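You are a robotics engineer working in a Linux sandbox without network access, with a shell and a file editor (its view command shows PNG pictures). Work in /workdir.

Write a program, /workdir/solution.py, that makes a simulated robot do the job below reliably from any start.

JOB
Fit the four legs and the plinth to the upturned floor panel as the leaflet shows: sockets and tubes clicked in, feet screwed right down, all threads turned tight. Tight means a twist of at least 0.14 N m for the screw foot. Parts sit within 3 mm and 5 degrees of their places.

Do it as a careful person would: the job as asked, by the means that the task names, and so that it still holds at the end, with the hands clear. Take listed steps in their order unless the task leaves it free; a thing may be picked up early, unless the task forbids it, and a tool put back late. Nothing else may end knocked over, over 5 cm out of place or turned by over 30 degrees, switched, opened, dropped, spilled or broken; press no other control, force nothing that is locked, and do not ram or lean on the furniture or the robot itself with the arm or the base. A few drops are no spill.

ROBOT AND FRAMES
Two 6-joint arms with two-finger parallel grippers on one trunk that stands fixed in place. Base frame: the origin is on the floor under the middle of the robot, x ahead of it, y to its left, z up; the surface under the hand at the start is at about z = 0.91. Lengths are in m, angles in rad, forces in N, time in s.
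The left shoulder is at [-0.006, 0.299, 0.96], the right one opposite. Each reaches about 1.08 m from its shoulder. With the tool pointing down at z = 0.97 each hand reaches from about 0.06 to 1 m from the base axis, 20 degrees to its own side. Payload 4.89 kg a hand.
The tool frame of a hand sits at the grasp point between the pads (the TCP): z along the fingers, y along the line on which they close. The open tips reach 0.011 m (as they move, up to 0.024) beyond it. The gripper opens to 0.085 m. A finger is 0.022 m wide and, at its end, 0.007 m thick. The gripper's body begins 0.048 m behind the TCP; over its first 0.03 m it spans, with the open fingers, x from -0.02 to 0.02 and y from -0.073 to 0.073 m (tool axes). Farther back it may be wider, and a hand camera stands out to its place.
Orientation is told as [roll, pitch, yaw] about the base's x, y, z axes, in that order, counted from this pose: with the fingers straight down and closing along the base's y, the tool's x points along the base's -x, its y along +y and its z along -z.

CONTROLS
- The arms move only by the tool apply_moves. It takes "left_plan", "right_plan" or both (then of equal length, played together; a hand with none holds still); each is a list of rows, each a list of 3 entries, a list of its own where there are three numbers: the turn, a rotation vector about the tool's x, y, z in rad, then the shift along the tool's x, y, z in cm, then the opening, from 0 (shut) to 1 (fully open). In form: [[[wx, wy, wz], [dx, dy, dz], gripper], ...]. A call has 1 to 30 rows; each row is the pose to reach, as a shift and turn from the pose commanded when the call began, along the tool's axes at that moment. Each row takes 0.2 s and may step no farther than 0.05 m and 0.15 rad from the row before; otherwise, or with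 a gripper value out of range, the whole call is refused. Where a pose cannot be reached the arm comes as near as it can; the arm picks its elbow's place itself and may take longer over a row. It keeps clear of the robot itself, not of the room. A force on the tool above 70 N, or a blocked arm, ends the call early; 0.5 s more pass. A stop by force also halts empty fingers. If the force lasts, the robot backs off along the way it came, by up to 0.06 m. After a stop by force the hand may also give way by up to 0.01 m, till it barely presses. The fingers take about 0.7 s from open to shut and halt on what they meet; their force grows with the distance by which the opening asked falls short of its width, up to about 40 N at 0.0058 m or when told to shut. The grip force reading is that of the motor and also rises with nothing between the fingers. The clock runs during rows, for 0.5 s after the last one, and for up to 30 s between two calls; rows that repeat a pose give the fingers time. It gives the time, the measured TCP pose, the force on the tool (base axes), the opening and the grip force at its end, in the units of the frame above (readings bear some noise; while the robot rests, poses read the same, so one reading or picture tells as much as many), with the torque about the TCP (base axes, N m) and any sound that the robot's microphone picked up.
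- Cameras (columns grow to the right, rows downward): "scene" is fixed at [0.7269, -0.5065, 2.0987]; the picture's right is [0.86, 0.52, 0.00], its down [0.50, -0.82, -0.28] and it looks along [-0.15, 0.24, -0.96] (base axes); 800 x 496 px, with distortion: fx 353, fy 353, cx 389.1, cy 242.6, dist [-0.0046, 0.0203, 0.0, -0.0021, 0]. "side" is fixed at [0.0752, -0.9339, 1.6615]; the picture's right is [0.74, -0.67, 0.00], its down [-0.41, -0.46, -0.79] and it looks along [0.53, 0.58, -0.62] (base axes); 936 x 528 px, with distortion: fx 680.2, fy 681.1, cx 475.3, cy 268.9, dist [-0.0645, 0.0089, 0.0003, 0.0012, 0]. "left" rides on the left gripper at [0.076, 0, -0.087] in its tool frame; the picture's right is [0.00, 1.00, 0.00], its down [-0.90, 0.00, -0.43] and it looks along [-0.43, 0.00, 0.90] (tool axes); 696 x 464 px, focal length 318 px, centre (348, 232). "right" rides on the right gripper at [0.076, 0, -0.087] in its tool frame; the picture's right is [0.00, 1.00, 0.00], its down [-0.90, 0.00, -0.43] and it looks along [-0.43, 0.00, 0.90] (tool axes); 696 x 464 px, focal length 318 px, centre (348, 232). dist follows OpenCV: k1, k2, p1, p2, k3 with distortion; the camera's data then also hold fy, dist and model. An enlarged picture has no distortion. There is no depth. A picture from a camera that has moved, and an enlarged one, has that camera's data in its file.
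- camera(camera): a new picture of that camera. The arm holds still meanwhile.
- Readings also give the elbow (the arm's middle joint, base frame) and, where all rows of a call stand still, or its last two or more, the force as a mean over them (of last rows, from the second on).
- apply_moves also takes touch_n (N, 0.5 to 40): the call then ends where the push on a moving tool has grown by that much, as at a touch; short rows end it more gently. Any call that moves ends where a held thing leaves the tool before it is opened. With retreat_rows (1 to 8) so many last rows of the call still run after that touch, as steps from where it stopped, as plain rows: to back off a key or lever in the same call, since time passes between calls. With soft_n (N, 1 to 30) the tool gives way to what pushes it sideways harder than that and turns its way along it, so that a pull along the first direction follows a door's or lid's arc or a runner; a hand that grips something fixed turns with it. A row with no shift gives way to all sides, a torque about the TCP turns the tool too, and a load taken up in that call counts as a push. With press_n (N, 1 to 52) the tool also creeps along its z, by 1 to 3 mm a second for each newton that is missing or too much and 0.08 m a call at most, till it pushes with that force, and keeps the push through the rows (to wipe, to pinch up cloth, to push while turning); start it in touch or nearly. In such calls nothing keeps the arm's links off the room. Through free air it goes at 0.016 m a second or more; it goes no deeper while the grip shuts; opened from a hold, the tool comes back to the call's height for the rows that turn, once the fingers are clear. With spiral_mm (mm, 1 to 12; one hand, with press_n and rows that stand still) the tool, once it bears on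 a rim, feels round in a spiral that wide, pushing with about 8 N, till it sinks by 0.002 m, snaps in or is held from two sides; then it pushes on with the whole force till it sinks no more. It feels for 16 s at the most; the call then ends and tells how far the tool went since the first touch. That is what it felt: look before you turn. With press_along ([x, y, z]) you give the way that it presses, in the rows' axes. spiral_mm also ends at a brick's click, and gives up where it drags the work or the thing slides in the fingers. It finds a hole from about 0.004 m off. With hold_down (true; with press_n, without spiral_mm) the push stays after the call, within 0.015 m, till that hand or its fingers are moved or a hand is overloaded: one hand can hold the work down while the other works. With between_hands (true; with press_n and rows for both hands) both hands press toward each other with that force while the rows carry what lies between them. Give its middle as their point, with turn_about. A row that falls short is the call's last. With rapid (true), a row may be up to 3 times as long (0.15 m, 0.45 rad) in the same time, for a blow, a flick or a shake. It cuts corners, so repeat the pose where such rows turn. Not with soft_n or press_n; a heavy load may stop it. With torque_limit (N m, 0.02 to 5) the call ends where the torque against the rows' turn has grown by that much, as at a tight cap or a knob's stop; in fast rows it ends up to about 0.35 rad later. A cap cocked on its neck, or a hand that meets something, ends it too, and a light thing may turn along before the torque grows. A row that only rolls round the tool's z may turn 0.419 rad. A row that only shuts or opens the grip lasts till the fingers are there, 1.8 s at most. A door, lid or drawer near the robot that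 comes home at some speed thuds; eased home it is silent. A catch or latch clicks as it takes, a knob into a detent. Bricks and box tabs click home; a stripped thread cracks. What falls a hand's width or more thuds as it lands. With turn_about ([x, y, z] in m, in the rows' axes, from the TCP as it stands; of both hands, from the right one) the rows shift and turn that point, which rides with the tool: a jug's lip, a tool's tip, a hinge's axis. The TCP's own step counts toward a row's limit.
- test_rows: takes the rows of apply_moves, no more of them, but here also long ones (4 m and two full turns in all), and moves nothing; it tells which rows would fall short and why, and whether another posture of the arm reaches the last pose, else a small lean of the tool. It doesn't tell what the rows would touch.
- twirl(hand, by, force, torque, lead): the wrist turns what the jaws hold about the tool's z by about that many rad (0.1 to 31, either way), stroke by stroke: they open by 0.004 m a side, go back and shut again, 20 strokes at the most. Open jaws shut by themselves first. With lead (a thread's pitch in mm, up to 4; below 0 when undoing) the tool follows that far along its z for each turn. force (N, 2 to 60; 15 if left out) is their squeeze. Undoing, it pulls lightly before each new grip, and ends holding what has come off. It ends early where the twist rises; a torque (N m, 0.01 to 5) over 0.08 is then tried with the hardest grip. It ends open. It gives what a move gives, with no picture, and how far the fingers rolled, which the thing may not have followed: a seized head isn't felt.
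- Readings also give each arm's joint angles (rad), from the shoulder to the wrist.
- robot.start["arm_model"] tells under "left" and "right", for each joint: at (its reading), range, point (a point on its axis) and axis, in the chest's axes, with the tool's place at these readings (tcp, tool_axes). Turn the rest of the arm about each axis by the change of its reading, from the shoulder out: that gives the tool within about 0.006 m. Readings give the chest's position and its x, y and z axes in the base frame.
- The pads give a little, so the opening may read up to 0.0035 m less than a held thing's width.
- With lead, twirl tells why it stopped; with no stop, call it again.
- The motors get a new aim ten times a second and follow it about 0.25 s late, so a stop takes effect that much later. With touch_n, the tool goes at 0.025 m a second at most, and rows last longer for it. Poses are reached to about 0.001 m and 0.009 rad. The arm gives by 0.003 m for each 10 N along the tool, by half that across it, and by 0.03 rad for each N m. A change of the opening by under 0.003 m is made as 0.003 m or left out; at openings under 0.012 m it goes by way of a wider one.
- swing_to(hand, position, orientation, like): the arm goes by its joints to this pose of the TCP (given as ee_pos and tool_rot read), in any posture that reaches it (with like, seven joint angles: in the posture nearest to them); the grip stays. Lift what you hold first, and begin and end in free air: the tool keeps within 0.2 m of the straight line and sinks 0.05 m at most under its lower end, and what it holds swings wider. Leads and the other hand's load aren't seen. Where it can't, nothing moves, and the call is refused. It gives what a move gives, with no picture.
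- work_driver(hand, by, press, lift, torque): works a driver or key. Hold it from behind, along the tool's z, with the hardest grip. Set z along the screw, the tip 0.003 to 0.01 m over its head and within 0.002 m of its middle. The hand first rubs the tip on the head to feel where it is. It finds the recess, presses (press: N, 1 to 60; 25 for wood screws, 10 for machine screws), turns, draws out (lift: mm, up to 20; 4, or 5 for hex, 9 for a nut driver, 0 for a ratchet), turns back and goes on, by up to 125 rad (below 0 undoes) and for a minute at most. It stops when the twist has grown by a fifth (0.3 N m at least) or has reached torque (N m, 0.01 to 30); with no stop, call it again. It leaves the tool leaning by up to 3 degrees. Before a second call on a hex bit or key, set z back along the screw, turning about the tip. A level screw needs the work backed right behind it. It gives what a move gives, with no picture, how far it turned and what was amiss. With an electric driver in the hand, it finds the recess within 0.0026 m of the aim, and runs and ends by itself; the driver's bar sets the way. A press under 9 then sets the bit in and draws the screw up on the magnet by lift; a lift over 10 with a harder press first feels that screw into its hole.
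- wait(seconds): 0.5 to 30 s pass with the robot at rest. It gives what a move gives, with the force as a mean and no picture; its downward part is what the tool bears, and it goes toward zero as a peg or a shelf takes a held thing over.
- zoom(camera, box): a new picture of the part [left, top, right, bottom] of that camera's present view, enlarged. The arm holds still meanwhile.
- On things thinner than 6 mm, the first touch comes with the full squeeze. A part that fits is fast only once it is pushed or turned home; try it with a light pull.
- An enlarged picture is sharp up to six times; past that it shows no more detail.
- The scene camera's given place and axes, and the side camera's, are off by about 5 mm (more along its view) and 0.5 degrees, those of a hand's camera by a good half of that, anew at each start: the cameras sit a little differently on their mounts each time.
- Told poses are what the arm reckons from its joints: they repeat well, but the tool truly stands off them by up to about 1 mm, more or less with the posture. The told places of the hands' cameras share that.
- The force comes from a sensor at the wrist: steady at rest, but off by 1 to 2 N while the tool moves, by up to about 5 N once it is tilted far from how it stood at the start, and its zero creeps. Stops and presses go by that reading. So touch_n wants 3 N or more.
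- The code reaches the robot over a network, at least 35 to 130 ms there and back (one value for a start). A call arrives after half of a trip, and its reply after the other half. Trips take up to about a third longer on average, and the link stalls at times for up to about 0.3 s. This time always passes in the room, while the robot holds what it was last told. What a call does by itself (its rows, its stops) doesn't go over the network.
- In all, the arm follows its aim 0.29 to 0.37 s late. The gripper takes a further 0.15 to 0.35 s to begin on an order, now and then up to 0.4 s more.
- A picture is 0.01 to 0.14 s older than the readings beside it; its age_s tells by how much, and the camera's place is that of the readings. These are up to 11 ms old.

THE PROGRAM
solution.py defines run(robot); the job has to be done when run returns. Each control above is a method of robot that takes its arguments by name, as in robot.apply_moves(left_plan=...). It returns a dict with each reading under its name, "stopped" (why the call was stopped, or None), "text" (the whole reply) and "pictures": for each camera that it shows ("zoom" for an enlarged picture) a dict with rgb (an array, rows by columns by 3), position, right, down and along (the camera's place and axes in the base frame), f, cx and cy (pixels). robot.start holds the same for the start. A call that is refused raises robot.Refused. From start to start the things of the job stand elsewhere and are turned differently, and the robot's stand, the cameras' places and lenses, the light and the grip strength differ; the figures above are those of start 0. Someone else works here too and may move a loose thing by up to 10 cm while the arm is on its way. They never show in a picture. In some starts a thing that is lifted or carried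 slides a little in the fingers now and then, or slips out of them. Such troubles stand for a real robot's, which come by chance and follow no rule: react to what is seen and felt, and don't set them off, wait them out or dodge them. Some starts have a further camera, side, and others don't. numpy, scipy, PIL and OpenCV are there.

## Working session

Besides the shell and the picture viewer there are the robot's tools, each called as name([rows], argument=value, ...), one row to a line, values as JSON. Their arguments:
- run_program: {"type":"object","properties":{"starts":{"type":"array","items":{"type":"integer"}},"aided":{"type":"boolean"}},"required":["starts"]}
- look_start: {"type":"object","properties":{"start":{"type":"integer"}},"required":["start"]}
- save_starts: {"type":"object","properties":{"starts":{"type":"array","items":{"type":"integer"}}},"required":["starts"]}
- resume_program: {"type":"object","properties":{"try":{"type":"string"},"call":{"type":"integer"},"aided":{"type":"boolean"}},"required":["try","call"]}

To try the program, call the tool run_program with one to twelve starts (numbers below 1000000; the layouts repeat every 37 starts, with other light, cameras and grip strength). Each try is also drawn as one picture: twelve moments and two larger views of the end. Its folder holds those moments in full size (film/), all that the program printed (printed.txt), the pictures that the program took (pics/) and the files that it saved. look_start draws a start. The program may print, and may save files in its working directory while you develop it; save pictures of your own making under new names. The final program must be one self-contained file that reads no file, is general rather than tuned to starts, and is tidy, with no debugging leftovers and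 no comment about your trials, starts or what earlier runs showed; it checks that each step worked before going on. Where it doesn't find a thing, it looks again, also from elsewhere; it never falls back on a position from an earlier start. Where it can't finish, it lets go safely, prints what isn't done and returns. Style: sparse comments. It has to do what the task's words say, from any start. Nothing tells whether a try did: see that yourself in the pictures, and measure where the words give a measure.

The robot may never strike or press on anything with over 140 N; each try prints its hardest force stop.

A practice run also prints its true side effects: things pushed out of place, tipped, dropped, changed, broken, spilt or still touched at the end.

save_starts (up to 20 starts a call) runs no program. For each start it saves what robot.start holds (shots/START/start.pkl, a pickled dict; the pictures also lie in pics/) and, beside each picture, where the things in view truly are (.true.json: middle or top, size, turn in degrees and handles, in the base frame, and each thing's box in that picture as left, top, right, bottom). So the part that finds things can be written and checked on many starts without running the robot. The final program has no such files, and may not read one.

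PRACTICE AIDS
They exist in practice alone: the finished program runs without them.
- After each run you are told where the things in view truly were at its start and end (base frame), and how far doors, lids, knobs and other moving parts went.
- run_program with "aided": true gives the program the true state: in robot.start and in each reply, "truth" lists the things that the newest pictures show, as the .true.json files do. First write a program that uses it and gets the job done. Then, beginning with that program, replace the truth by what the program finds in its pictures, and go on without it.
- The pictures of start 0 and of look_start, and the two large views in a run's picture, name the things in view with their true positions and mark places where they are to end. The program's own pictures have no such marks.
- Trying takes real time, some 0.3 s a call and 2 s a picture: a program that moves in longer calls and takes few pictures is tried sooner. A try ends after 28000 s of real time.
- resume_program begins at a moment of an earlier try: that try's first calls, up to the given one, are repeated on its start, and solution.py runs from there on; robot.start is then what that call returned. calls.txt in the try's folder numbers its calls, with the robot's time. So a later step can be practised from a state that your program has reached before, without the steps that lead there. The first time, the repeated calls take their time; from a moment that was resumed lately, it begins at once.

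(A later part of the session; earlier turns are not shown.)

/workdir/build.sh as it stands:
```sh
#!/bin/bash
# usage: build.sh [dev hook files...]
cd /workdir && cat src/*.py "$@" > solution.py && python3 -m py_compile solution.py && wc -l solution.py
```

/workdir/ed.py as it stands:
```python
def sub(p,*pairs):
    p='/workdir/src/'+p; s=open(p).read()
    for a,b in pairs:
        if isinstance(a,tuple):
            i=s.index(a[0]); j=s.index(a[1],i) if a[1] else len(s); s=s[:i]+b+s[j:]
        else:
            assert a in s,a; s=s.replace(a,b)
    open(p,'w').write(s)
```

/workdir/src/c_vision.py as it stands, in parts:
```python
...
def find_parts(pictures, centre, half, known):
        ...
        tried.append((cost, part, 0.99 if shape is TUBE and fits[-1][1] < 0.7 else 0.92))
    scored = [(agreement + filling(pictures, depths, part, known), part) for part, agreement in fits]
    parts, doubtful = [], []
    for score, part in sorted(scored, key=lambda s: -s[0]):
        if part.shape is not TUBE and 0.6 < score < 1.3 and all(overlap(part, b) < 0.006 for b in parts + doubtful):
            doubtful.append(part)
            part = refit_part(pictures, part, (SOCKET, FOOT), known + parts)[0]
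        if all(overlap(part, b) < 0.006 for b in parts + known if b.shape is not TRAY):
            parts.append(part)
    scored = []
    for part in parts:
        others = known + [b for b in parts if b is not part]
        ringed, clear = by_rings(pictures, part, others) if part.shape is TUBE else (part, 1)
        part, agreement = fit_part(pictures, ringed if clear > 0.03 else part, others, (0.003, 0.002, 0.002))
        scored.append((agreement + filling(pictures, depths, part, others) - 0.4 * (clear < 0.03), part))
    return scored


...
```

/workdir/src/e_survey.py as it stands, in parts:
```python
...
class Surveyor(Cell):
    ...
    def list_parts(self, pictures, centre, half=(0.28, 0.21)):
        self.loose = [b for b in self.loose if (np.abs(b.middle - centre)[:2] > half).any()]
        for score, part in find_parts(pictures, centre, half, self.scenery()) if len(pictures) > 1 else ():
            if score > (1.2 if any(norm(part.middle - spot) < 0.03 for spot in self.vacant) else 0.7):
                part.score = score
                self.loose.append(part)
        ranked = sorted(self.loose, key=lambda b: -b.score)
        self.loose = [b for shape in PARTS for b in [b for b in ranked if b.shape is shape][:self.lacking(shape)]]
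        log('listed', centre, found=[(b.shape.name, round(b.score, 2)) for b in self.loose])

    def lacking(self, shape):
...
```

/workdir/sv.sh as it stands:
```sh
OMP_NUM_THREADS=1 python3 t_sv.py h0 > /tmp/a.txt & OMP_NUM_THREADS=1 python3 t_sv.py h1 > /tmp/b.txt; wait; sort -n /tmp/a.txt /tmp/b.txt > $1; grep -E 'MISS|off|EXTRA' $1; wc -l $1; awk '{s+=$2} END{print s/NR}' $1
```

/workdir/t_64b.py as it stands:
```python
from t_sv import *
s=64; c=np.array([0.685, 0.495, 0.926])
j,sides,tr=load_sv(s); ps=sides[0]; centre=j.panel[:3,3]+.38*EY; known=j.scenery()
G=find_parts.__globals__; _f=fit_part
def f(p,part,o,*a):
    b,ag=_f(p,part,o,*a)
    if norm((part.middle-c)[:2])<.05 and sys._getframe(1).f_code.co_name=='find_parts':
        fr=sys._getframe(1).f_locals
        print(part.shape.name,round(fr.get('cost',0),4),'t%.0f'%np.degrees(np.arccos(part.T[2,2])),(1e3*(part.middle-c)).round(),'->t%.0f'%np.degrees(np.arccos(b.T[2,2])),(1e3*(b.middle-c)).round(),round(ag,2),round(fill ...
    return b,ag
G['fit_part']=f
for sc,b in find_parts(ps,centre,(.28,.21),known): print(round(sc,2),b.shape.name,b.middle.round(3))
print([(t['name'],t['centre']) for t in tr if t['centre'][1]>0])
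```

```bash
cd /workdir && python3 - <<'E'
from ed import sub
sub('c_vision.py',("""            parts.append(part)
    scored = []
    for part in parts:
        others = known + [b for b in parts if b is not part]
""","""            part.score = score
            parts.append(part)
    scored = []
    for part in parts:
        others = known + [b for b in parts if b is not part and b.score > min(part.score, 1)]
"""))
E
grep -n "class Body" -A14 src/a_geometry.py; ./build.sh; python3 t_64b.py | tail -10; (bash sv.sh /tmp/sv2.txt > /tmp/sv2.log 2>&1 &)
```

```text
131:class Body:
132-    def __init__(self, shape, T):
133-        self.shape, self.T = shape, T
134-        self.score = 0
135-
136-    @property
137-    def middle(self):
138-        return place(self.T, self.shape.middle[None])[0]
139-
140-    def distance(self, points):
141-        return self.shape.distance(place(inv(self.T), points))
142-
143-
144-def turned(name, *sections, mouths=()):
145-    return Shape(name, [Solid((0, 0, (a + b) / 2), (r, (b - a) / 2)) for r, a, b in sections], mouths=mouths)
2250 solution.py
1.77 foot [0.626 0.291 0.944]
1.58 tube [0.543 0.197 0.937]
1.48 socket [0.422 0.336 0.939]
1.37 socket [0.429 0.195 0.942]
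1.23 tube [0.683 0.498 0.926]
1.12 foot [0.777 0.25  0.928]
0.23 tube [0.657 0.472 0.961]
0.3 socket [0.728 0.49  0.964]
0.02 socket [0.398 0.349 0.97 ]
[('leg socket', [0.423, 0.336, 0.938]), ('leg socket', [0.428, 0.195, 0.94]), ('leg tube', [0.545, 0.197, 0.935]), ('leg tube', [0.685, 0.495, 0.926]), ('screw foot', [0.628, 0.29, 0.944]), ('screw foot', [0.778, 0.249, 0.929])]
```

```bash
cd /workdir && cat final.sh; ./final.sh; python3 lint.py /tmp/final.py 126; wc /tmp/final.py; diff bak/final_034.py /tmp/final.py | head -330
```

```text
#!/bin/bash
# builds the final solution.py: all sources without the log lines
cd /workdir && cat src/*.py | grep -vE '^\s*log\(' | cat -s > /tmp/final0.py
python3 - <<'P'
import re
s=open('/tmp/final0.py').read()
s=re.sub(r'\n+(?=(def |class |# -{10}))',lambda m:'\n\n\n',s)
s=re.sub(r'(# -{10,} [^\n]*)\n\n\n',r'\1\n\n',s)
open('/tmp/final.py','w').write(s)
P
python3 -m py_compile /tmp/final.py && wc -l /tmp/final.py; grep -n '\blog(' /tmp/final.py | grep -v 'np\.log'
2218 /tmp/final.py
unused global run
  2218  13715 113672 /tmp/final.py
158c158,159
< CLIP_Y, CLIP_Z, BOARD_X, BOARD_TOP = 0.130, 0.0705, 0.062, 0.145
---
> CLIP_Y, CLIP_Z, BOARD_X, BOARD_TOP, BOARD_WIDTH = 0.130, 0.0705, 0.062, 0.145, 0.016
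> ON_CLIPS = rad(-42.5)
183a185,194
> def tipping(angle):
>     """The plinth's turn about a bottom edge of its board: towards its face or, below 0, its clips."""
>     hinge = along(EX, BOARD_X + np.sign(angle) * BOARD_WIDTH / 2)
>     return hinge @ turn(EY, angle) @ inv(hinge)
> 
> 
> def tilt_of(T):
>     return -np.arcsin(T[2, 0])
> 
> 
670,671c681
<     steps = [(0, 1), (25, 8), (47, 12), (70, 16), (90, 18), (110, 16), (145, 8), (180, 1)]
<     directions = np.concatenate([leaning(rad(np.full(n, tilt)), np.arange(n) * 2 * np.pi / n) for tilt, n in steps])
---
>     steps = [(0, 1, 2), (25, 8, 2), (47, 12, 2), (70, 16, 2), (90, 18, 2), (110, 16, 2), (145, 8, 2), (180, 1, 2)]
673c683,685
<         directions = np.r_[[EZ], leaning(rad(np.full(18, 90)), np.arange(18) * np.pi / 18), directions[9:21]]
---
>         steps = [(0, 1, 2), (90, 18, 1), (60, 12, 2)]
>     directions = np.concatenate([leaning(rad(np.full(n, tilt)), np.arange(n) * half_turns * np.pi / n)
>                                  for tilt, n, half_turns in steps])
747a760,771
> def standing_tubes(pictures, depths, ground, known):
>     """Fits of upright tubes. These mirror the wood low down, so they are sought by their upper halves."""
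>     points = ground[:, None] + np.array([0.07, 0.09, 0.11, 0.11])[:, None] * EZ
>     inside = np.array([p.pick(d, p.project(points), np.nan) / p.scale(points.mean((0, 1))) for p, d in zip(pictures, depths)])
>     thick, fits = np.nan_to_num(inside.clip(-0.006, 0.011), nan=0.003).mean((0, 2)), []
>     while len(fits) < 5 and thick.max() > 0.006:
>         foot = ground[thick.argmax()]
>         thick[norm(ground - foot, axis=1) < 0.025] = 0
>         fits.append(fit_part(pictures, Body(TUBE, pose(foot)), known))
>     return [(tube, agreement) for tube, agreement in fits if agreement > 0.6]
> 
> 
765c789
<     tried, scored = [], []
---
>     tried, fits = [], standing_tubes(pictures, depths, ground, known)
768,770c792,794
<         near = [(c, b) for c, b in tried if norm(b.middle - part.middle) < 0.022]
<         if cost > min([0.0048] + [c + 0.0013 for c, _ in near]) or len(near) >= 8 or any(
<                 b.shape is shape and b.T[:3, 2] @ T[:3, 2] > 0.92 for _, b in near):
---
>         near = [(c, b, alike) for c, b, alike in tried if norm(b.middle - part.middle) < 0.022]
>         if cost > min([0.0048] + [c + 0.0013 for c, _, _ in near]) or len(near) >= 8 or any(
>                 b.shape is shape and b.T[:3, 2] @ T[:3, 2] > alike for _, b, alike in near):
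772,774c796,798
<         tried.append((cost, part))
<         part, agreement = fit_part(pictures, part, known)
<         scored.append((agreement + filling(pictures, depths, part, known), part))
---
>         fits.append(fit_part(pictures, part, known))
>         tried.append((cost, part, 0.99 if shape is TUBE and fits[-1][1] < 0.7 else 0.92))
>     scored = [(agreement + filling(pictures, depths, part, known), part) for part, agreement in fits]
780a805
>             part.score = score
784c809
<         others = known + [b for b in parts if b is not part]
---
>         others = known + [b for b in parts if b is not part and b.score > min(part.score, 1)]
814a840,854
> def fit_leaning(pictures, T, others, spread=(0.01, 0.01, 0.003, 0.01, 0.05, 0.05)):
>     frame = pose(Body(BOARD, T).middle, upright(T)[:3, :3])
>     return fit(pictures, [BOARD], T, spread, others, (0.012, 0.008, 0.005, 0.003, 0.002), frame)
> 
> 
> def find_leaning(pictures, centre, reach, others):
>     """The plinth where it has toppled away from the robot and hides the clips that it leans on."""
>     corner, sides = (BOARD_X + BOARD_WIDTH / 2) * EX - 0.2 * EY, (0.4 * EY, BOARD_TOP * EZ)
>     spot, lean = pose((*centre[:2], TABLE_Z)), turn(EZ, np.pi) @ along(EX, -BOARD_X) @ tipping(ON_CLIPS)
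>     for ranges, band in (((span(reach, 0.015), span(reach, 0.02), span(0.45, 0.075)), 0.02),
>                          ((span(0.016, 0.004), span(0.02, 0.005), span(0.08, 0.02)), 0.01)):
>         spot = plate_search(pictures, corner, sides, layouts(spot, *ranges) @ lean, band)[0] @ inv(lean)
>     return fit_leaning(pictures, spot @ lean, others)
> 
> 
1089c1129
<         if not self.plinth_fitted and self.spot_plinth(plinth_views, middle + 0.3 * EX, 0.22):
---
>         if not self.plinth_fitted and self.spot_plinth(plinth_views, middle + 0.3 * EX, 0.22) and tilt_of(self.plinth) > -0.1:
1101a1142,1145
>         if agreement <= 0.35:
>             leaning, match = find_leaning(pictures, centre, reach, others)
>             if match > 0.62:
>                 plinth, agreement = leaning, match
1686c1730
< RING_WIDTH, BOARD_WIDTH = 0.0415, 0.016
---
> RING_WIDTH = 0.0415
1711,1716d1754
< def tipping(angle):
<     """The plinth's turn about the bottom edge of its face."""
<     hinge = along(EX, BOARD_X + BOARD_WIDTH / 2)
<     return hinge @ turn(EY, angle) @ inv(hinge)
< 
< 
2024c2062
<         raise Mishap('the plinth was not found standing')
---
>         raise Mishap('the plinth was not found')
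2026,2034c2064,2133
<     def advance_plinth(self):
<         self.refind_panel()
<         self.refind_plinth()
<         self.measure_front_legs()
<         plan = self.plan_carriage()
<         onto_tubes = np.allclose(plan.stops[-1], self.plinth_seat())
<         self.move_plinth(plan, onto_tubes)
<         if onto_tubes:
<             self.check_plinth()
---
> 
> class Raiser(Carrier):
>     """Stands up a plinth that has toppled away from the robot and is too far off to be gripped."""
> 
>     def plan_touch(self, arms, spots, way):
>         """An arm, its pose with the shut fingertips at one of these spots on the board, and that spot."""
>         i, lean, yaw, roll = grid(range(len(spots)), rad([40, 44, 48, 52, 56]), span(0.45, 0.15), [0, np.pi]).T
>         spots, level = spots[i.astype(int)], upright(self.plinth)[:3, :3]
>         tips = along(EX, np.where(spots[:, 2] < BOARD_TOP, -0.011, 0.011)) @ along(EZ, -tip_reach(0))
>         T = pose(place(self.plinth, spots), level) @ turn(EZ, np.pi + yaw) @ turn(EY, -lean) @ TOP @ tips @ turn(EZ, roll)
>         way = pose(way @ level.T)[:, None] @ T
>         cost = 6 * np.abs(spots[:, 1]) + 8 * lean + 2 * np.abs(yaw) + self.reluctance(T)
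>         costs = np.array([np.where(arm.clearance(way, 0, self.bodies(PLINTH), self.other(arm).bulk()).min(0) > 0.01,
>                                    cost + strain(arm, T), np.inf) for arm in arms])
>         if costs.min() == np.inf:
>             raise Mishap('the leaning plinth is out of reach')
>         k, best = np.unravel_index(costs.argmin(), costs.shape)
>         arms[k].opening = 0
>         return arms[k], T[best], spots[best]
> 
>     def press_edge(self, arm, shift=0.0):
>         """Presses along the board on its top edge, and draws the fingertips that far towards its face."""
>         rows = blend(arm.T, along(upright(self.plinth)[:3, 0], shift) @ arm.T, 8)
>         self.play({arm: rows}, press_n=9, press_along=(-self.plinth[:3, 2] @ arm.T[:3, :3]).tolist(), hold_down=True)
> 
>     def draw_upright(self, arm):
>         """The board slides until its foot meets something, and then rises; the other hand watches it."""
>         for _ in range(40):
>             before, tilt = arm.T, tilt_of(self.plinth)
>             if tilt > -0.015:
>                 return
>             self.press_edge(arm, min(0.008, 0.002 - tilt * BOARD_TOP))
>             moved = (arm.T - before)[:3, 3]
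>             starts = (pose(moved * [1, 1, 0]) @ self.plinth,
>                       self.plinth @ inv(tipping(tilt)) @ tipping(tilt + moved @ self.plinth[:3, 0] / BOARD_TOP))
>             pictures = [self.picture(self.other(arm))]
>             self.plinth, agreement = best_fit(fit_leaning(pictures, T, self.scenery(*PLINTH)) for T in starts)
>             tip = inv(self.plinth) @ arm.T @ [-0.011 * np.sign(arm.T[2, 0]), 0, tip_reach(0), 1]
>             if agreement < 0.35 or tip[0] > BOARD_X + 0.012:
>                 break
>         raise Mishap('the plinth did not come upright')
> 
>     def bear_on_edge(self, arm, T):
>         self.move(arm, along(EZ, -0.006) @ T, 0.003, touch_n=3)
>         self.press_edge(arm)
> 
>     def raise_plinth(self):
>         """The drawn end may ride up on the stand, so it is pushed back while the other hand steadies the far end."""
>         for arm in self.arms:
>             self.clear_away(arm)
>         way = np.array([0.02 * EZ, 0 * EZ, 0.14 * EX + 0.03 * EZ])
>         arm, T, spot = self.plan_touch(self.arms, grid([BOARD_X - 0.002], span(0.16, 0.02), [BOARD_TOP]), way)
>         other, end = self.other(arm), np.copysign([0.12, 0.14, 0.16, 0.18], spot[1])
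>         self.tried.append(T)
>         self.travel(arm, along(EZ, 0.02) @ T)
>         if not self.look(other, Body(BOARD, self.plinth).middle, np.array([-0.15, 0.3 * other.side, 0.25])):
>             raise Mishap('the leaning plinth cannot be watched')
>         self.bear_on_edge(arm, T)
>         self.draw_upright(arm)
>         T = self.plan_touch([other], grid([BOARD_X], -end, [BOARD_TOP]), way[:2])[1]
>         self.travel(other, along(EZ, 0.02) @ T)
>         self.bear_on_edge(other, T)
>         self.move(arm, along(EZ, 0.03) @ arm.T, 0.005)
>         T = self.plan_touch([arm], grid([BOARD_X + BOARD_WIDTH / 2], end, [0.045]), np.array([0.02 * EX, -0.01 * EX]))[1]
>         ahead = upright(self.plinth)[:3, 0]
>         self.travel(arm, along(ahead, 0.02) @ T)
>         self.move(arm, along(ahead, -0.01) @ T, 0.002, touch_n=12)
>         self.move(arm, along(ahead, 0.02) @ T, 0.01)
>         self.move(other, along(EZ, 0.03) @ other.T, 0.002)
>         self.plinth = at_height(upright(self.plinth), TABLE_Z)
2039c2138
< class Job(Carrier):
---
> class Job(Raiser):
2081a2181,2192
> 
>     def advance_plinth(self):
>         self.refind_panel()
>         self.refind_plinth()
>         if tilt_of(self.plinth) < ON_CLIPS / 2:
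>             return self.raise_plinth()
>         self.measure_front_legs()
>         plan = self.plan_carriage()
>         onto_tubes = np.allclose(plan.stops[-1], self.plinth_seat())
>         self.move_plinth(plan, onto_tubes)
>         if onto_tubes:
>             self.check_plinth()
```

```bash
cd /workdir && cat src/a_geometry.py src/b_arms.py
```

```text
"""Fits sockets, tubes, plinth and feet to the upturned floor panel, in the leaflet's order."""
import contextlib
import itertools
from collections import namedtuple
from functools import cached_property

import cv2
import numpy as np
from scipy.spatial.transform import Rotation

EX, EY, EZ = np.eye(3)
rad = np.radians
norm = np.linalg.norm


class Mishap(Exception):
    """A step that did not work and may be tried again."""


class Impasse(Exception):
    """Something that trying again will not mend."""


# numpy raises ValueError where a search is left without candidates.
TROUBLES = (Mishap, ValueError)


# ---------------------------------------------------------------- geometry

def unit(v):
    return v / np.maximum(norm(v, axis=-1, keepdims=True), 1e-12)


def pose(p=(0, 0, 0), R=np.eye(3)):
    p = np.asarray(p, float)
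    T = np.zeros(np.broadcast_shapes(p.shape[:-1], R.shape[:-2]) + (4, 4))
    T[..., :3, :3], T[..., :3, 3], T[..., 3, 3] = R, p, 1
    return T


def turn(axis, angle=1.0):
    v = np.asarray(angle, float)[..., None] * axis
    return pose(R=Rotation.from_rotvec(v.reshape(-1, 3)).as_matrix().reshape(v.shape + (3,)))


def along(axis, distance):
    return pose(np.asarray(distance, float)[..., None] * axis)


def inv(T):
    return np.linalg.inv(T)


def place(T, points):
    return points @ np.swapaxes(T[..., :3, :3], -1, -2) + T[..., None, :3, 3]


def rotvec(T):
    return Rotation.from_matrix(T[..., :3, :3]).as_rotvec()


def axes(z, x):
    y = unit(np.cross(z, x))
    return np.stack(np.broadcast_arrays(np.cross(y, unit(z)), y, unit(z)), -1)


def heading(angle):
    return np.stack([np.cos(angle), np.sin(angle), np.zeros_like(angle)], -1)


def leaning(tilt, azimuth):
    return np.sin(tilt)[..., None] * heading(azimuth) + np.cos(tilt)[..., None] * EZ


def at_height(T, z):
    return along(EZ, z - T[..., 2, 3]) @ T


def grid(*ranges):
    return np.stack(np.meshgrid(*ranges, indexing='ij'), -1).reshape(-1, len(ranges)).astype(float)


def span(half, step):
    n = round(half / step)
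    return np.arange(-n, n + 1) * step


class Solid:
    """A box (three half sizes) or an upright cylinder (radius, half height)."""

    def __init__(self, centre, half):
        self.centre, self.half = np.array(centre, float), np.array(half, float)
        if len(half) == 3:
            self.corners = self.centre + grid([-1, 1], [-1, 1], [-1, 1]) * self.half
        else:
            rim = heading(np.arange(32) * np.pi / 16) * half[0] * 1.003
            self.corners = self.centre + np.r_[rim - half[1] * EZ, rim + half[1] * EZ]

    def distance(self, points):
        x, y, z = (np.abs(points[..., i] - self.centre[i]) for i in range(3))
        sides = [q - h for q, h in zip((x, y, z) if len(self.half) == 3 else (np.sqrt(x * x + y * y), z), self.half)]
        return np.sqrt(sum(np.maximum(q, 0) ** 2 for q in sides)) + np.minimum(np.maximum.reduce(sides), 0)


class Shape:
    """Solids to keep clear of, convex pieces to be seen, and the tone that they are told by."""

    def __init__(self, name, solids, tone='dark', pieces=None, mouths=(), facing=0):
        self.name, self.solids, self.tone, self.facing = name, solids, tone, facing
        self.mouths = [Shape('mouth', [Solid((0, 0, z), (r, 0))], 'hole', facing=1 if z else -1) for r, z in mouths]
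        self.pieces = pieces or [s.corners for s in solids]
        self.corners = np.concatenate(self.pieces)
        self.middle = (self.corners.min(0) + self.corners.max(0)) / 2
        self.height = self.corners[:, 2].max()

    def distance(self, points):
        return np.min([s.distance(points) for s in self.solids], 0)

    @cached_property
    def balls(self):
        balls = []
        for s in self.solids:
            r = min(s.half.min(), 0.008)
            sizes = s.half[[0, 0, 1]] if len(s.half) == 2 else s.half
            points = s.centre + grid(*[np.linspace(r - h, h - r, 1 + int(min(h, 0.1) / 0.008)) for h in sizes])
            points = np.unique(points[s.distance(points) < -0.6 * r].round(5), axis=0)
            balls.append(np.c_[points, np.full(len(points), r)])
        return np.concatenate(balls)


class Body:
    def __init__(self, shape, T):
        self.shape, self.T = shape, T
        self.score = 0

    @property
    def middle(self):
        return place(self.T, self.shape.middle[None])[0]

    def distance(self, points):
        return self.shape.distance(place(inv(self.T), points))


def turned(name, *sections, mouths=()):
    return Shape(name, [Solid((0, 0, (a + b) / 2), (r, (b - a) / 2)) for r, a, b in sections], mouths=mouths)


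def clip_pieces(side):
    arc = heading(rad(np.linspace(-130, 130, 14)))
    ring = [np.array([d * r + z * EZ for d in arc[i:i + 2] for r in (0.0172, 0.021) for z in (-0.008, 0.008)])
            for i in range(13)]
    mount = [Solid((0.036, 0, 0), (0.016, 0.006, 0.006)), Solid((0.0525, 0, 0), (0.0015, 0.020, 0.014))]
    return [piece + side * CLIP_Y * EY + CLIP_Z * EZ for piece in ring + [s.corners for s in mount]]


# Parts have their origin at the end that goes in first. The panel's origin is the middle of its
# top, x towards FRONT. The plinth's lies under the point between its clips, x towards its board.
TABLE_Z, TRAY_Z, PANEL_Z = 0.910, 0.919, 0.937
HOLES = np.array([(x, y, 0) for x in (0.0448, -0.1055) for y in (0.130, -0.130)])
CLIP_Y, CLIP_Z, BOARD_X, BOARD_TOP, BOARD_WIDTH = 0.130, 0.0705, 0.062, 0.145, 0.016
ON_CLIPS = rad(-42.5)
SOCKET = turned('socket', (0.0071, 0, 0.012), (0.028, 0.012, 0.017), (0.02075, 0.017, 0.043), mouths=[(0.0161, 0.043)])
TUBE = turned('tube', (0.0155, 0, 0.114), mouths=[(0.012, 0), (0.012, 0.114)])
FOOT = turned('foot', (0.01165, 0, 0.020), (0.01575, 0.020, 0.037), (0.024, 0.037, 0.051))
LEG = turned('leg', (0.028, 0.0015, 0.0065), (0.02075, 0.0065, 0.0325), (0.0155, 0.0325, 0.12))
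PARTS = (SOCKET, TUBE, FOOT)
SEAT = {SOCKET: -0.0105, TUBE: 0.006, FOOT: 0.0995}
THREAD, PITCH = 0.0093, 0.003
PANEL = Shape('panel', [Solid((0, 0, -0.009), (0.150, 0.182, 0.009))], 'grey')
BORE = Shape('hole', [Solid((0, 0, 0), (0.0075, 0))], 'hole')
BORES = Shape('holes', [Solid(h, (0.0075, 0)) for h in HOLES], 'hole')
BOARD = Shape('board', [Solid((BOARD_X, 0, BOARD_TOP / 2), (0.008, 0.2, BOARD_TOP / 2))], 'board')
CLIP = {side: Shape('clip', [Solid((0, side * CLIP_Y, CLIP_Z), (0.0205, 0.008)),
                             Solid((0.036, side * CLIP_Y, CLIP_Z), (0.018, 0.006, 0.006))], pieces=clip_pieces(side))
        for side in (1, -1)}
PLINTH = (BOARD, CLIP[1], CLIP[-1])
TRAY = Shape('tray', [Solid((0, 0, -0.0045), (0.1675, 0.4, 0.0045))]
             + [Solid((x, y, 0.009), (0.025, 0.08, 0.009)) for x in (0.123, -0.098) for y in (0.305, -0.305)]
             + [Solid((0.012, y, 0.011), (0.011, 0.011)) for y in (0.26, 0.35, -0.26, -0.35)], 'wood')
STAND = Shape('stand', [Solid((BOARD_X, 0, -0.005), (0.04, 0.2, 0.005)),
                        Solid((BOARD_X, 0, 0.01), (0.035, 0.08, 0.012))], 'wood')
LEAFLET = Shape('leaflet', [Solid((0.01, 0, 0.145), (0.02, 0.22, 0.155))], 'grey')
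SHELF = Body(Shape('shelf', [Solid((0, 0, 0), (0.2, 0.6, 0.05))], 'wood'), pose((0, 0, 0.80)))
UNSEEN = Body(Shape('unseen', [Solid((0, 0, 0), (0.5, 1, 0.08))]), pose((0.85, 0, 0.99)))


def tipping(angle):
    """The plinth's turn about a bottom edge of its board: towards its face or, below 0, its clips."""
    hinge = along(EX, BOARD_X + np.sign(angle) * BOARD_WIDTH / 2)
    return hinge @ turn(EY, angle) @ inv(hinge)


def tilt_of(T):
    return -np.arcsin(T[2, 0])


def upright(T):
    """The plinth's pose when it is swung upright about its clips."""
    return pose((T @ along(EZ, CLIP_Z))[:3, 3] - CLIP_Z * EZ, axes(EZ, np.cross(T[:3, 1], EZ)))


# ---------------------------------------------------------------- arms

SHOULDER = np.array([0.06, -0.42, 0.96])
UPPER_ARM, FOREARM, WRIST_SIDE, WRIST_OUT, WRIST_TO_TCP = 0.425, 0.392, 0.134, 0.1, 0.242
JOINT_LOW = np.array([-1.4, -1.0, 0.14, -1.0, 0.25, -3.02])
JOINT_HIGH = np.array([1.6, 1.9, 2.75, 4.6, 2.85, 3.02])
FULL_GAP = 0.085
PADDING = np.array([1, 1, 1, 1.25])


def tip_reach(gap):
    return np.interp(gap, [0.02, 0.041, 0.049, 0.061, 0.072, 0.085], [0.0245, 0.023, 0.022, 0.019, 0.016, 0.011])


def finger_balls(gap, side):
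    tip, inner = tip_reach(gap), gap / 2
    pad = [(inner + 0.002, tip - d, 0.002) for d in (0.002, 0.010, 0.019, 0.028, 0.036)]
    back = [(inner + 0.005, tip - 0.002, 0.002)] + [(inner + 0.0115, tip - d, 0.002) for d in (0.008, 0.020, 0.032)]
    links = np.linspace((inner + 0.022, tip - 0.050, 0.010), (inner / 2 + 0.041, -0.072, 0.011), 3)
    return np.array([(x, side * y, z, r) for y, z, r in pad + back for x in (-0.009, 0, 0.009)]
                    + [(x, side * y, z, r) for y, z, r in links for x in (-0.009, 0.009)])


def hand_balls(gap):
    palm = [(x, y, -0.061, 0.013) for x in (-0.009, 0.009) for y in (-0.03, -0.01, 0.01, 0.03)]
    palm += [(x, side * (gap / 2 + y), z, 0.006) for x in (-0.013, 0, 0.013) for side in (1, -1)
             for y, z in ((0.004, -0.034), (0, -0.044))]
    body = [(0, 0, -0.112, 0.041)] + [(0, 0, -z, 0.046) for z in (0.145, 0.18, 0.21, 0.245, 0.27)]
    camera = [(0.082, y, -0.096, 0.028) for y in (-0.008, 0.008)] + [(0.055, 0, -0.12, 0.022)]
    box = [(-0.046, y, z, 0.011) for y in (-0.009, 0.009) for z in (-0.087, -0.112)]
    return np.r_[finger_balls(gap, 1), finger_balls(gap, -1), palm + body + camera + box]


class Arm:
    def __init__(self, name, reading):
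        self.name, self.side = name, 1 if name == 'left' else -1
        self.mirror = np.array([1, -self.side, 1])
        self.shoulder = SHOULDER * self.mirror
        self.opening, self.load, self.width, self.lens = FULL_GAP, [], 0, np.zeros(6)
        self.read(reading)

    def read(self, reading):
        R = Rotation.from_euler('xyz', reading[self.name + '_tool_rot']).as_matrix() * [-1, 1, -1]
        self.T = pose(reading[self.name + '_ee_pos'], R)
        self.gap = reading[self.name + '_finger_gap']
        self.force = np.array(reading[self.name + '_wrist_force'])
        self.torque = np.array(reading[self.name + '_wrist_torque'])

    def solve(self, T, slack=0.0):
        """The joint angles for tool poses, and whether these are within reach."""
        x, z, p = (T[..., :3, i] * self.mirror for i in (0, 2, 3))
        wrist = p - WRIST_TO_TCP * z - SHOULDER
        far = np.maximum(np.hypot(wrist[..., 0], wrist[..., 1]), WRIST_SIDE)
        pan = np.arctan2(wrist[..., 1], wrist[..., 0]) - np.arcsin(WRIST_SIDE / far)
        ahead = heading(pan)
        pitch = np.arctan2(-(z * ahead).sum(-1), -z[..., 2])
        out = np.cos(pitch)[..., None] * ahead - np.sin(pitch)[..., None] * EZ
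        wrist = wrist - WRIST_OUT * out
        u, v = (wrist * ahead).sum(-1), wrist[..., 2]
        elbow = np.arccos(np.clip((u * u + v * v - UPPER_ARM ** 2 - FOREARM ** 2) / (2 * UPPER_ARM * FOREARM), -1, 1))
        lift = np.arctan2(u, v) - np.arctan2(FOREARM * np.sin(elbow), UPPER_ARM + FOREARM * np.cos(elbow))
        swing = np.arccos(np.clip((z * np.cross(EZ, ahead)).sum(-1), -1, 1))
        roll = np.arctan2(-(np.cross(z, out) * x).sum(-1), -(out * x).sum(-1))
        q = np.stack([pan, lift, elbow, lift + elbow - pitch, swing, roll], -1)
        return q, ((q > JOINT_LOW - slack) & (q < JOINT_HIGH + slack)).all(-1)

    def forward(self, q):
        """The tool poses for joint angles, and balls that fill the arm's links."""
        pan, lift, elbow, bend, swing, roll = np.moveaxis(q, -1, 0)
        across, pitch = heading(pan + np.pi / 2), lift + elbow - bend
        joint = SHOULDER + UPPER_ARM * leaning(lift, pan)
        end = joint + FOREARM * leaning(lift + elbow, pan)
        out = leaning(pitch + np.pi / 2, pan)
        wrist = end + WRIST_SIDE * across + WRIST_OUT * out
        z = np.cos(swing)[..., None] * across - np.sin(swing)[..., None] * leaning(pitch, pan)
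        x = -np.cos(roll)[..., None] * out - np.sin(roll)[..., None] * np.cross(z, out)
        links = [(SHOULDER + 0.138 * across, joint + 0.138 * across, 0.068, 6), (joint, joint, 0.075, 1),
                 (joint, end, 0.07, 9), (end - 0.015 * across, end + 0.09 * across, 0.05, 4),
                 (wrist - 0.125 * out, wrist - 0.04 * out, 0.05, 3)]
        balls = [np.concatenate([(a + t * (b - a)) * self.mirror, np.full(pan.shape + (1,), r)], -1)
                 for a, b, r, n in links for t in np.linspace(0, 1, n)]
        return pose((wrist + WRIST_TO_TCP * z) * self.mirror, axes(z * self.mirror, x * self.mirror)), np.stack(balls, -2)

    def balls(self, T, gap, load=()):
        carried = [np.c_[place(b.T, b.shape.balls[:, :3]), b.shape.balls[:, 3]] for b in load]
        local = np.concatenate([hand_balls(gap)] + carried)
        hand = np.concatenate([place(T, local[:, :3]), np.broadcast_to(local[:, 3:], T.shape[:-2] + (len(local), 1))], -1)
        return hand, self.forward(self.solve(T)[0])[1]

    def bulk(self, T=None):
        return np.concatenate(self.balls(self.T if T is None else T, self.gap, self.load))

    def clearance(self, T, gap, bodies, bulk=None, load=(), slack=0.0):
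        """The least distance to the bodies, the table and the other arm's bulk; -1 out of reach."""
        shape, T = T.shape[:-2], T.reshape(-1, 4, 4)
        result = np.full(len(T), -1.0)
        within = np.flatnonzero(self.solve(T, slack)[1])
        for part in np.array_split(within, 1 + len(within) // 400) if len(within) else ():
            hand, links = self.balls(T[part], gap, load)
            balls = np.concatenate([hand, links], 1)
            low, high = (balls[..., :3] - balls[..., 3:]).min(0) - 0.03, (balls[..., :3] + balls[..., 3:]).max(0) + 0.03
            least = np.where(balls[..., 0] > 0.3, balls[..., 2] - TABLE_Z - balls[..., 3], 1).min(1)
            least = np.minimum(least, ball_gap(hand[:, hand[0, :, 3] > 0.02], links[:, :15]))
            for body in bodies:
                corners = place(body.T, body.shape.corners)
                near = balls[:, ((high > corners.min(0)) & (low < corners.max(0))).all(1)]
                if near.size:
                    least = np.minimum(least, (body.distance(near[..., :3]) - near[..., 3]).min(1))
            if bulk is not None:
                near = ((high[:, None] + 0.04 > bulk[:, :3] - bulk[:, 3:])
                        & (low[:, None] - 0.04 < bulk[:, :3] + bulk[:, 3:])).all(2)
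                if near.any():
                    apart = ball_gap(balls[:, near.any(1)] * PADDING, bulk[None, near.any(0)] * PADDING)
                    least = np.minimum(least, apart - 0.005)
            result[part] = np.minimum(least, 0.03)
        return result.reshape(shape)

    def trace(self, waypoints):
        """Rows for a way that is straight in the joints between the waypoints."""
        q = self.solve(np.array(waypoints))[0]
        fine = np.concatenate([np.linspace(a, b, 60) for a, b in zip(q, q[1:])])
        T = self.forward(fine)[0]
        steps = inv(T[:-1]) @ T[1:]
        rows = np.r_[0, np.cumsum(np.maximum(norm(steps[:, :3, 3], axis=1) / 0.046, norm(rotvec(steps), axis=1) / 0.135))]
        marks = np.linspace(0, rows[-1], 2 * max(1, int(np.ceil(rows[-1]))) + 1)
        return self.forward(np.stack([np.interp(marks, rows, joint) for joint in fine.T], -1))[0]

    def raised(self, T, height):
        """The pose that much higher, drawn towards the shoulder as far as the reach asks."""
        inward = unit((self.shoulder - T[:3, 3]) * [1, 1, 0])
        options = along(inward, np.arange(0, 0.3, 0.015)) @ along(EZ, height) @ T
        return options[self.solve(options)[1].argmax()]

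    def is_at(self, T):
        miss = inv(T) @ self.T
        return norm(miss[:3, 3]) < 0.008 and norm(rotvec(miss)) < 0.04

    @property
    def holds(self):
        return abs(self.gap - self.width) < 0.004

    @property
    def rest(self):
        return pose((0.36, 0.56 * self.side, 1.26), axes(-EZ, -EX))


def ball_gap(a, b):
    pa, pb = a[..., :3], b[..., :3]
    square = (pa * pa).sum(-1)[..., None] + (pb * pb).sum(-1)[..., None, :] - 2 * pa @ np.swapaxes(pb, -1, -2)
    return (np.sqrt(np.maximum(square, 0)) - a[..., 3:] - b[..., None, :, 3]).min((-1, -2))


def blend(a, b, count):
    change, t = inv(a) @ b, np.linspace(0, 1, count + 1)[1:]
    return a @ along(change[:3, 3], t) @ turn(rotvec(change), t)


def line(a, b, step=0.04, angle=0.13):
    change = inv(a) @ b
    return blend(a, b, int(np.ceil(max(norm(change[:3, 3]) / step, norm(rotvec(change)) / angle, 1))))
```

```bash
cd /workdir && cat src/d_cell.py src/e_survey.py | grep -vE '^\s*log\('
```

```text
# ---------------------------------------------------------------- moving and looking

class Cell:
    """The robot and what is known of its surroundings."""

    def __init__(self, robot):
        self.robot = robot
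        self.arms = [Arm(name, robot.start) for name in ('left', 'right')]
        self.fixed_cameras = [name for name in ('scene', 'side') if name in robot.start['pictures']]
        self.furniture = {SHELF.shape: SHELF}
        self.panel = self.plinth = None
        self.loose, self.disturbed, self.vacant, self.tried = [], [], [], []
        self.fitted = {shape: set() for shape in PARTS}
        self.secured = set()
        self.plinth_fitted = self.shifted = False
        self.sounds = ''

    def other(self, arm):
        return self.arms[arm is self.arms[0]]

    def seat(self, shape, hole):
        return self.panel @ pose(HOLES[hole] + SEAT[shape] * EZ)

    def legs(self, skip=()):
        return [Body(shape, self.seat(shape, hole)) for shape in PARTS for hole in self.fitted[shape]
                if (shape, hole) not in skip]

    def plinth_seat(self):
        return self.panel @ along(EX, HOLES[0, 0])

    def plinth_bodies(self):
        T = self.plinth_seat() if self.plinth_fitted else self.plinth
        return [] if T is None else [Body(shape, T) for shape in PLINTH]

    def bodies(self, skip=()):
        if self.panel is None:
            return [SHELF, UNSEEN]
        known = [*self.furniture.values(), Body(PANEL, self.panel), *self.legs(skip), *self.loose, *self.plinth_bodies()]
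        return [b for b in known if b not in skip and b.shape not in skip]

    def play(self, plans, **options):
        """Runs tool poses for one or both arms; tells why they were stopped, if they were."""
        done, count = 0, len(next(iter(plans.values())))
        while done < count:
            changes = {arm: inv(arm.T) @ np.asarray(poses[done:done + 30]) for arm, poses in plans.items()}
            angles = np.max([norm(rotvec(c), axis=1) for c in changes.values()], 0)
            rows = max(1, np.argmax(np.r_[angles > 2.7, True]))
            arguments = {arm.name + '_plan': [[rotvec(T).tolist(), (100 * T[:3, 3]).tolist(), min(arm.opening / FULL_GAP, 1)]
                                              for T in c[:rows]] for arm, c in changes.items()}
            try:
                reply = self.robot.apply_moves(**arguments, **options)
            except self.robot.Refused as refusal:
                raise Mishap(f'a move was refused: {refusal}')
            self.note(reply)
            if reply['stopped']:
                return reply['stopped']
            done += rows
        return None

    def note(self, reply):
        for arm in self.arms:
            arm.read(reply)
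        self.sounds += ' '.join(text for text in reply['text'].splitlines() if 'heard' in text)

    def move(self, arm, T, step=0.04, **options):
        return self.play({arm: line(arm.T, T, step)}, **options)

    def reach(self, goals, force):
        """Moves hands straight to their goals, ready to stop at a touch; tells whether they got there."""
        for _ in range(2):
            count = max(len(line(arm.T, T, 0.01)) for arm, T in goals.items())
            self.play({arm: blend(arm.T, T, count) for arm, T in goals.items()}, touch_n=force)
            if all(norm((T - arm.T)[:3, 3]) < 0.004 for arm, T in goals.items()):
                return True
        return False

    def grip(self, opening, *arms):
        for arm in arms:
            arm.opening = float(opening)
        self.play({arm: [arm.T] for arm in arms})

    def route(self, arm, goal, skip=()):
        bodies, bulk = self.bodies(skip), self.other(arm).bulk()
        gap = arm.gap if arm.load else max(arm.gap, arm.opening)

        def room(T):
            return arm.clearance(T, gap, bodies, bulk, arm.load, 0.13)

        ends = np.array([arm.T, goal])
        margins = np.minimum(room(ends) - 0.002, 0.02)
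        if margins.min() < -0.5:
            return None
        heights = (0, 0.05, 0.11, 0.18, 0.26)
        ways = [[arm.T] + [arm.raised(T, h) for T, h in zip(ends, pair) if h] + [goal]
                for pair in sorted(itertools.product(heights, heights), key=sum)]
        ways += [[arm.T, arm.raised(arm.T, h), pose((x, y * arm.side, 1.28), arm.rest[:3, :3]), arm.raised(goal, h), goal]
                 for h in (0.06, 0.15) for x, y in ((0.5, 0.3), (0.5, 0.05), (0.36, 0.56))]
        ways = [way for way in ways if arm.solve(np.array(way[1:]))[1].all()]
        for wanted in (0.02, 0.008, 0.004):
            for way in ways:
                T = arm.trace(way)
                away = norm(T[:, None, :3, 3] - ends[:, :3, 3], axis=2)
                if (room(T[1:]) >= np.minimum((margins + 0.15 * away).min(1), wanted)[1:]).all():
                    return T[2::2]
        return None

    def travel(self, arm, goal, skip=()):
        for _ in range(4):
            rows = self.route(arm, goal, skip)
            if rows is None and self.clear_away(self.other(arm)):
                rows = self.route(arm, goal, skip)
            stopped = rows is not None and self.play({arm: rows})
            if stopped:
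                raise Mishap(f'the {arm.name} hand was stopped on its way: {stopped}')
            if arm.is_at(goal):
                return
            if not self.make_way(arm):
                break
        raise Mishap(f'no free way for the {arm.name} hand')

    def make_way(self, arm):
        """Moves a hemmed-in hand a little in the direction that frees it most."""
        shifts = unit(grid([0, -1, 1], [0, -1, 1], [0, 1]))
        T = pose(shifts * np.array([0.015, 0.03, 0.06])[:, None, None]) @ arm.T
        room = arm.clearance(T, arm.gap, self.bodies(), self.other(arm).bulk(), arm.load, 0.13)
        best = np.where(room.min(0) > room[0, 0] - 0.002, room.sum(0), -9).argmax()
        return best > 0 and not self.move(arm, T[-1, best], 0.02)

    def clear_away(self, arm):
        if arm.load or norm(arm.T[:3, 3] - arm.rest[:3, 3]) < 0.02:
            return False
        for _ in range(3):
            rows = self.route(arm, arm.rest)
            if rows is not None and not self.play({arm: rows}) and norm(arm.T[:3, 3] - arm.rest[:3, 3]) < 0.02:
                return True
            if not self.make_way(arm):
                break
        return False

    def picture(self, arm):
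        return Picture(self.robot.camera(camera=arm.name)['pictures'][arm.name], arm, self.other(arm))

    def overview(self):
        return [Picture(self.robot.camera(camera=name)['pictures'][name]) for name in self.fixed_cameras]

    def look(self, arm, target, offset, across=None, pitch=0.2):
        """A picture of the target from about that offset, its long side best along across."""
        inward = unit((arm.shoulder - target) * [1, 1, 0])
        g = grid(np.arange(0, 0.36, 0.03), [0, 0.04, 0.09, -0.04], np.arange(24) * np.pi / 12)
        eyes = target + offset + g[:, :1] * inward + g[:, 1:2] * EZ
        cameras = pose(eyes, axes(target - eyes, heading(g[:, 2]))) @ turn(EX, -pitch)
        tools = cameras @ inv(CAMERA)
        q, within = arm.solve(tools)
        cost = 12 * (g[:, 0] + np.abs(g[:, 1])) + 0.25 * np.abs(q - arm.solve(arm.T)[0]).max(1) + 2 * (1 + tools[:, 2, 2])
        if across is not None:
            cost += 2 * (1 - np.abs(cameras[:, :3, 0] @ across))
        order = [i for i in np.argsort(cost) if within[i]]
        other = self.other(arm)
        room = arm.clearance(tools[order], max(arm.gap, arm.opening), self.bodies(),
                             other.bulk(None if other.load else other.rest), arm.load)
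        if not (room > 0.02).any():
            return None
        self.travel(arm, tools[order[np.argmax(room > 0.02)]])
        return self.picture(arm)

    def views(self, arm, target, offsets, **options):
        pictures = [self.look(arm, target, np.array(offset), **options) for offset in offsets]
        return [p for p in pictures if p]

    def watch(self, arm, points, side_on, hiding):
        """Two pictures from different sides of points that lie at the other hand."""
        target, other = points.mean(0), self.other(arm)
        g = grid(np.arange(24) * np.pi / 12, rad([42, 58]), [0.19, 0.26])
        eyes = target + g[:, 2:] * leaning(g[:, 1], g[:, 0])
        rays = (points + np.linspace(0.03, 0.9, 22)[:, None, None, None] * (eyes[:, None] - points)).reshape(-1, 3)
        hand = other.balls(other.T, other.gap)[0]
        hand = hand[hand[:, 3] > 0.005]
        blocked = (norm(rays[:, None] - hand[:, :3], axis=2) < hand[:, 3] + 0.004).any(1)
        for body in hiding:
            blocked |= body.distance(rays) < 0.002
        hidden = blocked.reshape(22, len(eyes), -1).any(0).mean(1)
        i, roll = (grid(range(len(eyes)), np.arange(18) * np.pi / 9)).T
        i = i.astype(int)
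        tools = pose(eyes[i], axes(target - eyes[i], heading(roll))) @ turn(EX, -0.2) @ inv(CAMERA)
        q, within = arm.solve(tools)
        cost = 5 * hidden[i] + 8 * g[i, 2] + 1 + tools[:, 2, 2] + np.where(within, 0, np.inf)
        room = arm.clearance(tools[within], max(arm.gap, arm.opening), self.bodies(), other.bulk())
        cost[within] += np.where(room > 0.018, 0, np.inf)
        bearing, pictures = heading(g[i, 0]), []
        liking = 2 * (1 - np.abs(bearing @ side_on))
        for _ in range(6):
            total = cost + liking + 0.3 * np.abs(q - arm.solve(arm.T)[0]).max(1)
            best = total.argmin()
            if total[best] == np.inf or len(pictures) == 2:
                break
            cost[i == i[best]] = np.inf
            if self.route(arm, tools[best]) is not None:
                self.travel(arm, tools[best])
                pictures.append(self.picture(arm))
                liking = 3 * (bearing @ bearing[best]) ** 2
        self.clear_away(arm)
        return pictures

    def locate_panel(self):
        """Finds the panel and calibrates the hand cameras on it."""
        for arm in self.arms:
            self.clear_away(arm)
        middle = pose((0.68, 0, PANEL_Z))
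        overview = self.overview()
        for attempt in range(3):
            pictures = overview[:1]
            if attempt:
                pictures = self.views(self.arms[attempt % 2], middle[:3, 3], [(-0.2, 0, 0.45)], across=EY)
            panel, score = find_panel(pictures, middle, 0.3, np.pi / 2)
            if score < 0.4:
                continue
            pictures = []
            for arm in self.arms:
                self.clear_away(self.other(arm))
                for azimuth, back, height in ((0, 0.2, 0.24), (0, 0.06, 0.30), (1.4, 0.08, 0.26), (-1.4, 0.08, 0.26)):
                    ahead = heading(azimuth * arm.side)
                    pictures += self.views(arm, panel[:3, 3] - 0.03 * EX, [height * EZ - back * ahead],
                                           across=np.cross(EZ, ahead), pitch=0.1)
            panel, _ = find_panel(pictures, panel, 0.03, 0.1)
            panel = max((panel, panel @ turn(EZ, np.pi)), key=lambda T: blue_bar(pictures, T))
            panel, agreement = calibrate(pictures, panel)
            if agreement > 0.5:
                self.panel = panel
                self.furniture[LEAFLET] = Body(LEAFLET, find_leaflet(overview, panel))
                return
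        raise Mishap('the panel was not found')


# ---------------------------------------------------------------- keeping track of things

FINE_REACHES = (0.008, 0.005, 0.003, 0.002, 0.0015)
SEARCH_SPOTS = np.array([(0, 0.36), (0, -0.36), (0, 0), (0.3, 0.36), (0.3, -0.36), (0.3, 0),
                         (0, -0.7), (0, 0.7), (0.3, -0.7), (0.3, 0.7), (0.05, -1.0), (0.05, 1.0)])


class Surveyor(Cell):
    """Finds the things of the job and follows them when they move."""

    def arm_for(self, point):
        return self.arms[int(point[1] < 0)]

    def scenery(self, *skip):
        """All known bodies as they hide things in a picture, with what the hands hold."""
        held = [Body(b.shape, arm.T @ b.T) for arm in self.arms for b in arm.load if b not in skip]
        return self.bodies(skip + (SHELF,)) + held

    def ground_views(self, centre):
        arm = self.arm_for(centre)
        self.clear_away(self.other(arm))
        offsets = [(-0.17, 0, 0.33), (0, 0.15 * arm.side, 0.33), (0.12, 0, 0.33), (0, -0.17 * arm.side, 0.33)]
        return self.views(arm, centre * [1, 1, 0] + PANEL_Z * EZ, offsets, across=EX)

    def plinth_views(self, arm, centre, facing=pose()):
        self.clear_away(self.other(arm))
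        side = np.sign(facing[:3, 1] @ (arm.shoulder - centre))
        return self.views(arm, centre, [(-0.28, 0.1 * side, 0.28), (-0.05, 0.22 * side, 0.3)] @ facing[:3, :3].T)

    def take_stock(self):
        self.locate_panel()
        self.furniture[TRAY], self.shifted = UNSEEN, True
        self.survey()

    def survey(self):
        """Finds the tray, the plinth and the loose parts round the panel."""
        middle, sides, plinth_views = self.panel[:3, 3], [], []
        for arm in self.arms:
            sides.append(self.ground_views(middle + 0.35 * arm.side * EY))
            plinth_views += [] if self.plinth_fitted else self.plinth_views(arm, middle + [0.27, 0.04, 0.05])
        self.furniture[TRAY] = Body(TRAY, find_tray(sides[0] + sides[1], self.panel))
        if not self.plinth_fitted and self.spot_plinth(plinth_views, middle + 0.3 * EX, 0.22) and tilt_of(self.plinth) > -0.1:
            self.furniture.setdefault(STAND, Body(STAND, self.plinth))
        for arm, pictures in zip(self.arms, sides):
            self.list_parts(pictures, middle + 0.38 * arm.side * EY)
        self.shifted = False

    def spot_plinth(self, pictures, centre, reach):
        others, agreement = self.scenery(*PLINTH), 0
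        if self.plinth is not None:
            plinth, agreement = fit_plinth(pictures, upright(self.plinth), others)
        if agreement < 0.4:
            on_panel = Body(PANEL, self.panel).distance(np.array([(*centre[:2], PANEL_Z)]))[0] < 0.001
            plinth, agreement = find_plinth(pictures, centre, (PANEL_Z,) if on_panel else (TRAY_Z, TABLE_Z), reach, others)
        if agreement <= 0.35:
            leaning, match = find_leaning(pictures, centre, reach, others)
            if match > 0.62:
                plinth, agreement = leaning, match
        if agreement > 0.35:
            self.plinth = plinth
        return agreement > 0.35

    def list_parts(self, pictures, centre, half=(0.28, 0.21)):
        self.loose = [b for b in self.loose if (np.abs(b.middle - centre)[:2] > half).any()]
        for score, part in find_parts(pictures, centre, half, self.scenery()) if len(pictures) > 1 else ():
            if score > (1.2 if any(norm(part.middle - spot) < 0.03 for spot in self.vacant) else 0.7):
                part.score = score
                self.loose.append(part)
        ranked = sorted(self.loose, key=lambda b: -b.score)
        self.loose = [b for shape in PARTS for b in [b for b in ranked if b.shape is shape][:self.lacking(shape)]]

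    def lacking(self, shape):
        return len(HOLES) - len(self.fitted[shape]) - sum(b.shape is shape for arm in self.arms for b in arm.load)

    def look_over(self, centre, half=(0.2, 0.2)):
        self.list_parts(self.ground_views(centre), centre, half)

    def update_stock(self, shape):
        """Looks again where something went amiss, and all over the table if no such part is known."""
        if self.disturbed:
            self.refind_panel()
        if self.shifted:
            self.survey()
        while self.disturbed:
            self.look_over(self.disturbed.pop())
        for spot in np.r_[SEARCH_SPOTS, SEARCH_SPOTS - 0.1]:
            if any(b.shape is shape for b in self.loose):
                break
            self.look_over(self.panel[:3, 3] + [*spot, 0], (0.28, 0.21))
        if not any(b.shape is shape for b in self.loose):
            raise Impasse(f'no {shape.name} was found')

    def doubt(self, part, why):
        self.disturbed.append(part.middle)
        return Mishap(f'a {part.shape.name} {why}')

    def inspect(self, arm, part):
        """Measures a loose part from nearby."""
        pictures = self.views(arm, part.middle, [(-0.1, 0, 0.18), (0, -0.11 * arm.side, 0.18)])
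        others = self.scenery(part)
        seen, agreement = fit_part(pictures, part, others)
        if part.shape is TUBE:
            ringed, clear = by_rings(pictures, seen, others)
            if clear > 0.03:
                seen, agreement = fit_part(pictures, ringed, others, (0.003, 0.002, 0.002))
        else:
            seen, agreement = refit_part(pictures, seen, [part.shape], others)
        if agreement < 0.5:
            self.vacant.append(part.middle)
            raise self.doubt(part, 'is no longer where it was')
        part.T = seen.T
        return pictures

    def follow_panel(self, pictures, *guesses):
        reaches = (0.014, 0.01) * bool(guesses) + (0.008, 0.005, 0.003, 0.002)
        others, spread = self.scenery(PANEL, TRAY), (0.006, 0.006, 0, 0, 0, 0.02)
        panel, agreement = best_fit(fit(pictures, [PANEL, BORES], T, spread, others, reaches) for T in (self.panel, *guesses))
        if agreement > 0.45:
            self.panel = panel
        return agreement > 0.45

    def follow_leg(self, pictures, hole):
        """Shifts the panel to where the top of that leg is seen; gives how much too high this is, or None."""
        self.follow_panel(pictures)
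        stack = [shape for shape in PARTS if hole in self.fitted[shape]]
        shape, T = (stack[-1], self.seat(stack[-1], hole)) if stack else (BORE, self.panel @ pose(HOLES[hole]))
        others = self.scenery(PANEL, TRAY, *[(s, hole) for s in stack])
        spread = (0.005, 0.005, 0.003 if shape is FOOT else 0.0007, 0, 0, 0)
        seen, agreement = best_fit(fit(pictures, [shape], along(EZ, height) @ T, spread, others, FINE_REACHES)
                                   for height in ((0, THREAD / 2, THREAD) if shape is FOOT else (0,)))
        if agreement < 0.35:
            return None
        self.panel = pose((seen - T)[:3, 3] * [1, 1, 0]) @ self.panel
        return (seen - T)[2, 3]

    def check_leg(self, hole):
        """Looks at a leg from two sides; gives the arm nearest to it and how much too high its top is."""
        for _ in range(2):
            top = self.seat(FOOT if hole in self.fitted[TUBE] else TUBE, hole)[:3, 3]
            arm = self.arm_for(top)
            self.clear_away(self.other(arm))
            pictures = self.views(arm, top + 0.02 * EZ, [(-0.16, 0, 0.16), (-0.02, 0.16 * arm.side, 0.16)])
            height = self.follow_leg(pictures, hole)
            if height is not None:
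                return arm, height
            self.refind_panel()
        raise Mishap('a leg is not as it should be')

    def refind_panel(self):
        middle = self.panel[:3, 3]
        arm = next((a for a in (self.arm_for(middle), *self.arms) if not a.load), self.arms[0])
        self.clear_away(self.other(arm))
        pictures = self.views(arm, middle, [(-0.15, 0, 0.42), (0, 0.12 * arm.side, 0.40)], across=EY)
        before = self.panel
        if not self.follow_panel(pictures, find_panel(pictures, before, 0.12, 0.6)[0]):
            raise Mishap('the panel is not where it was')
        self.shifted |= norm(self.panel[:2, 3] - before[:2, 3]) > 0.01
```

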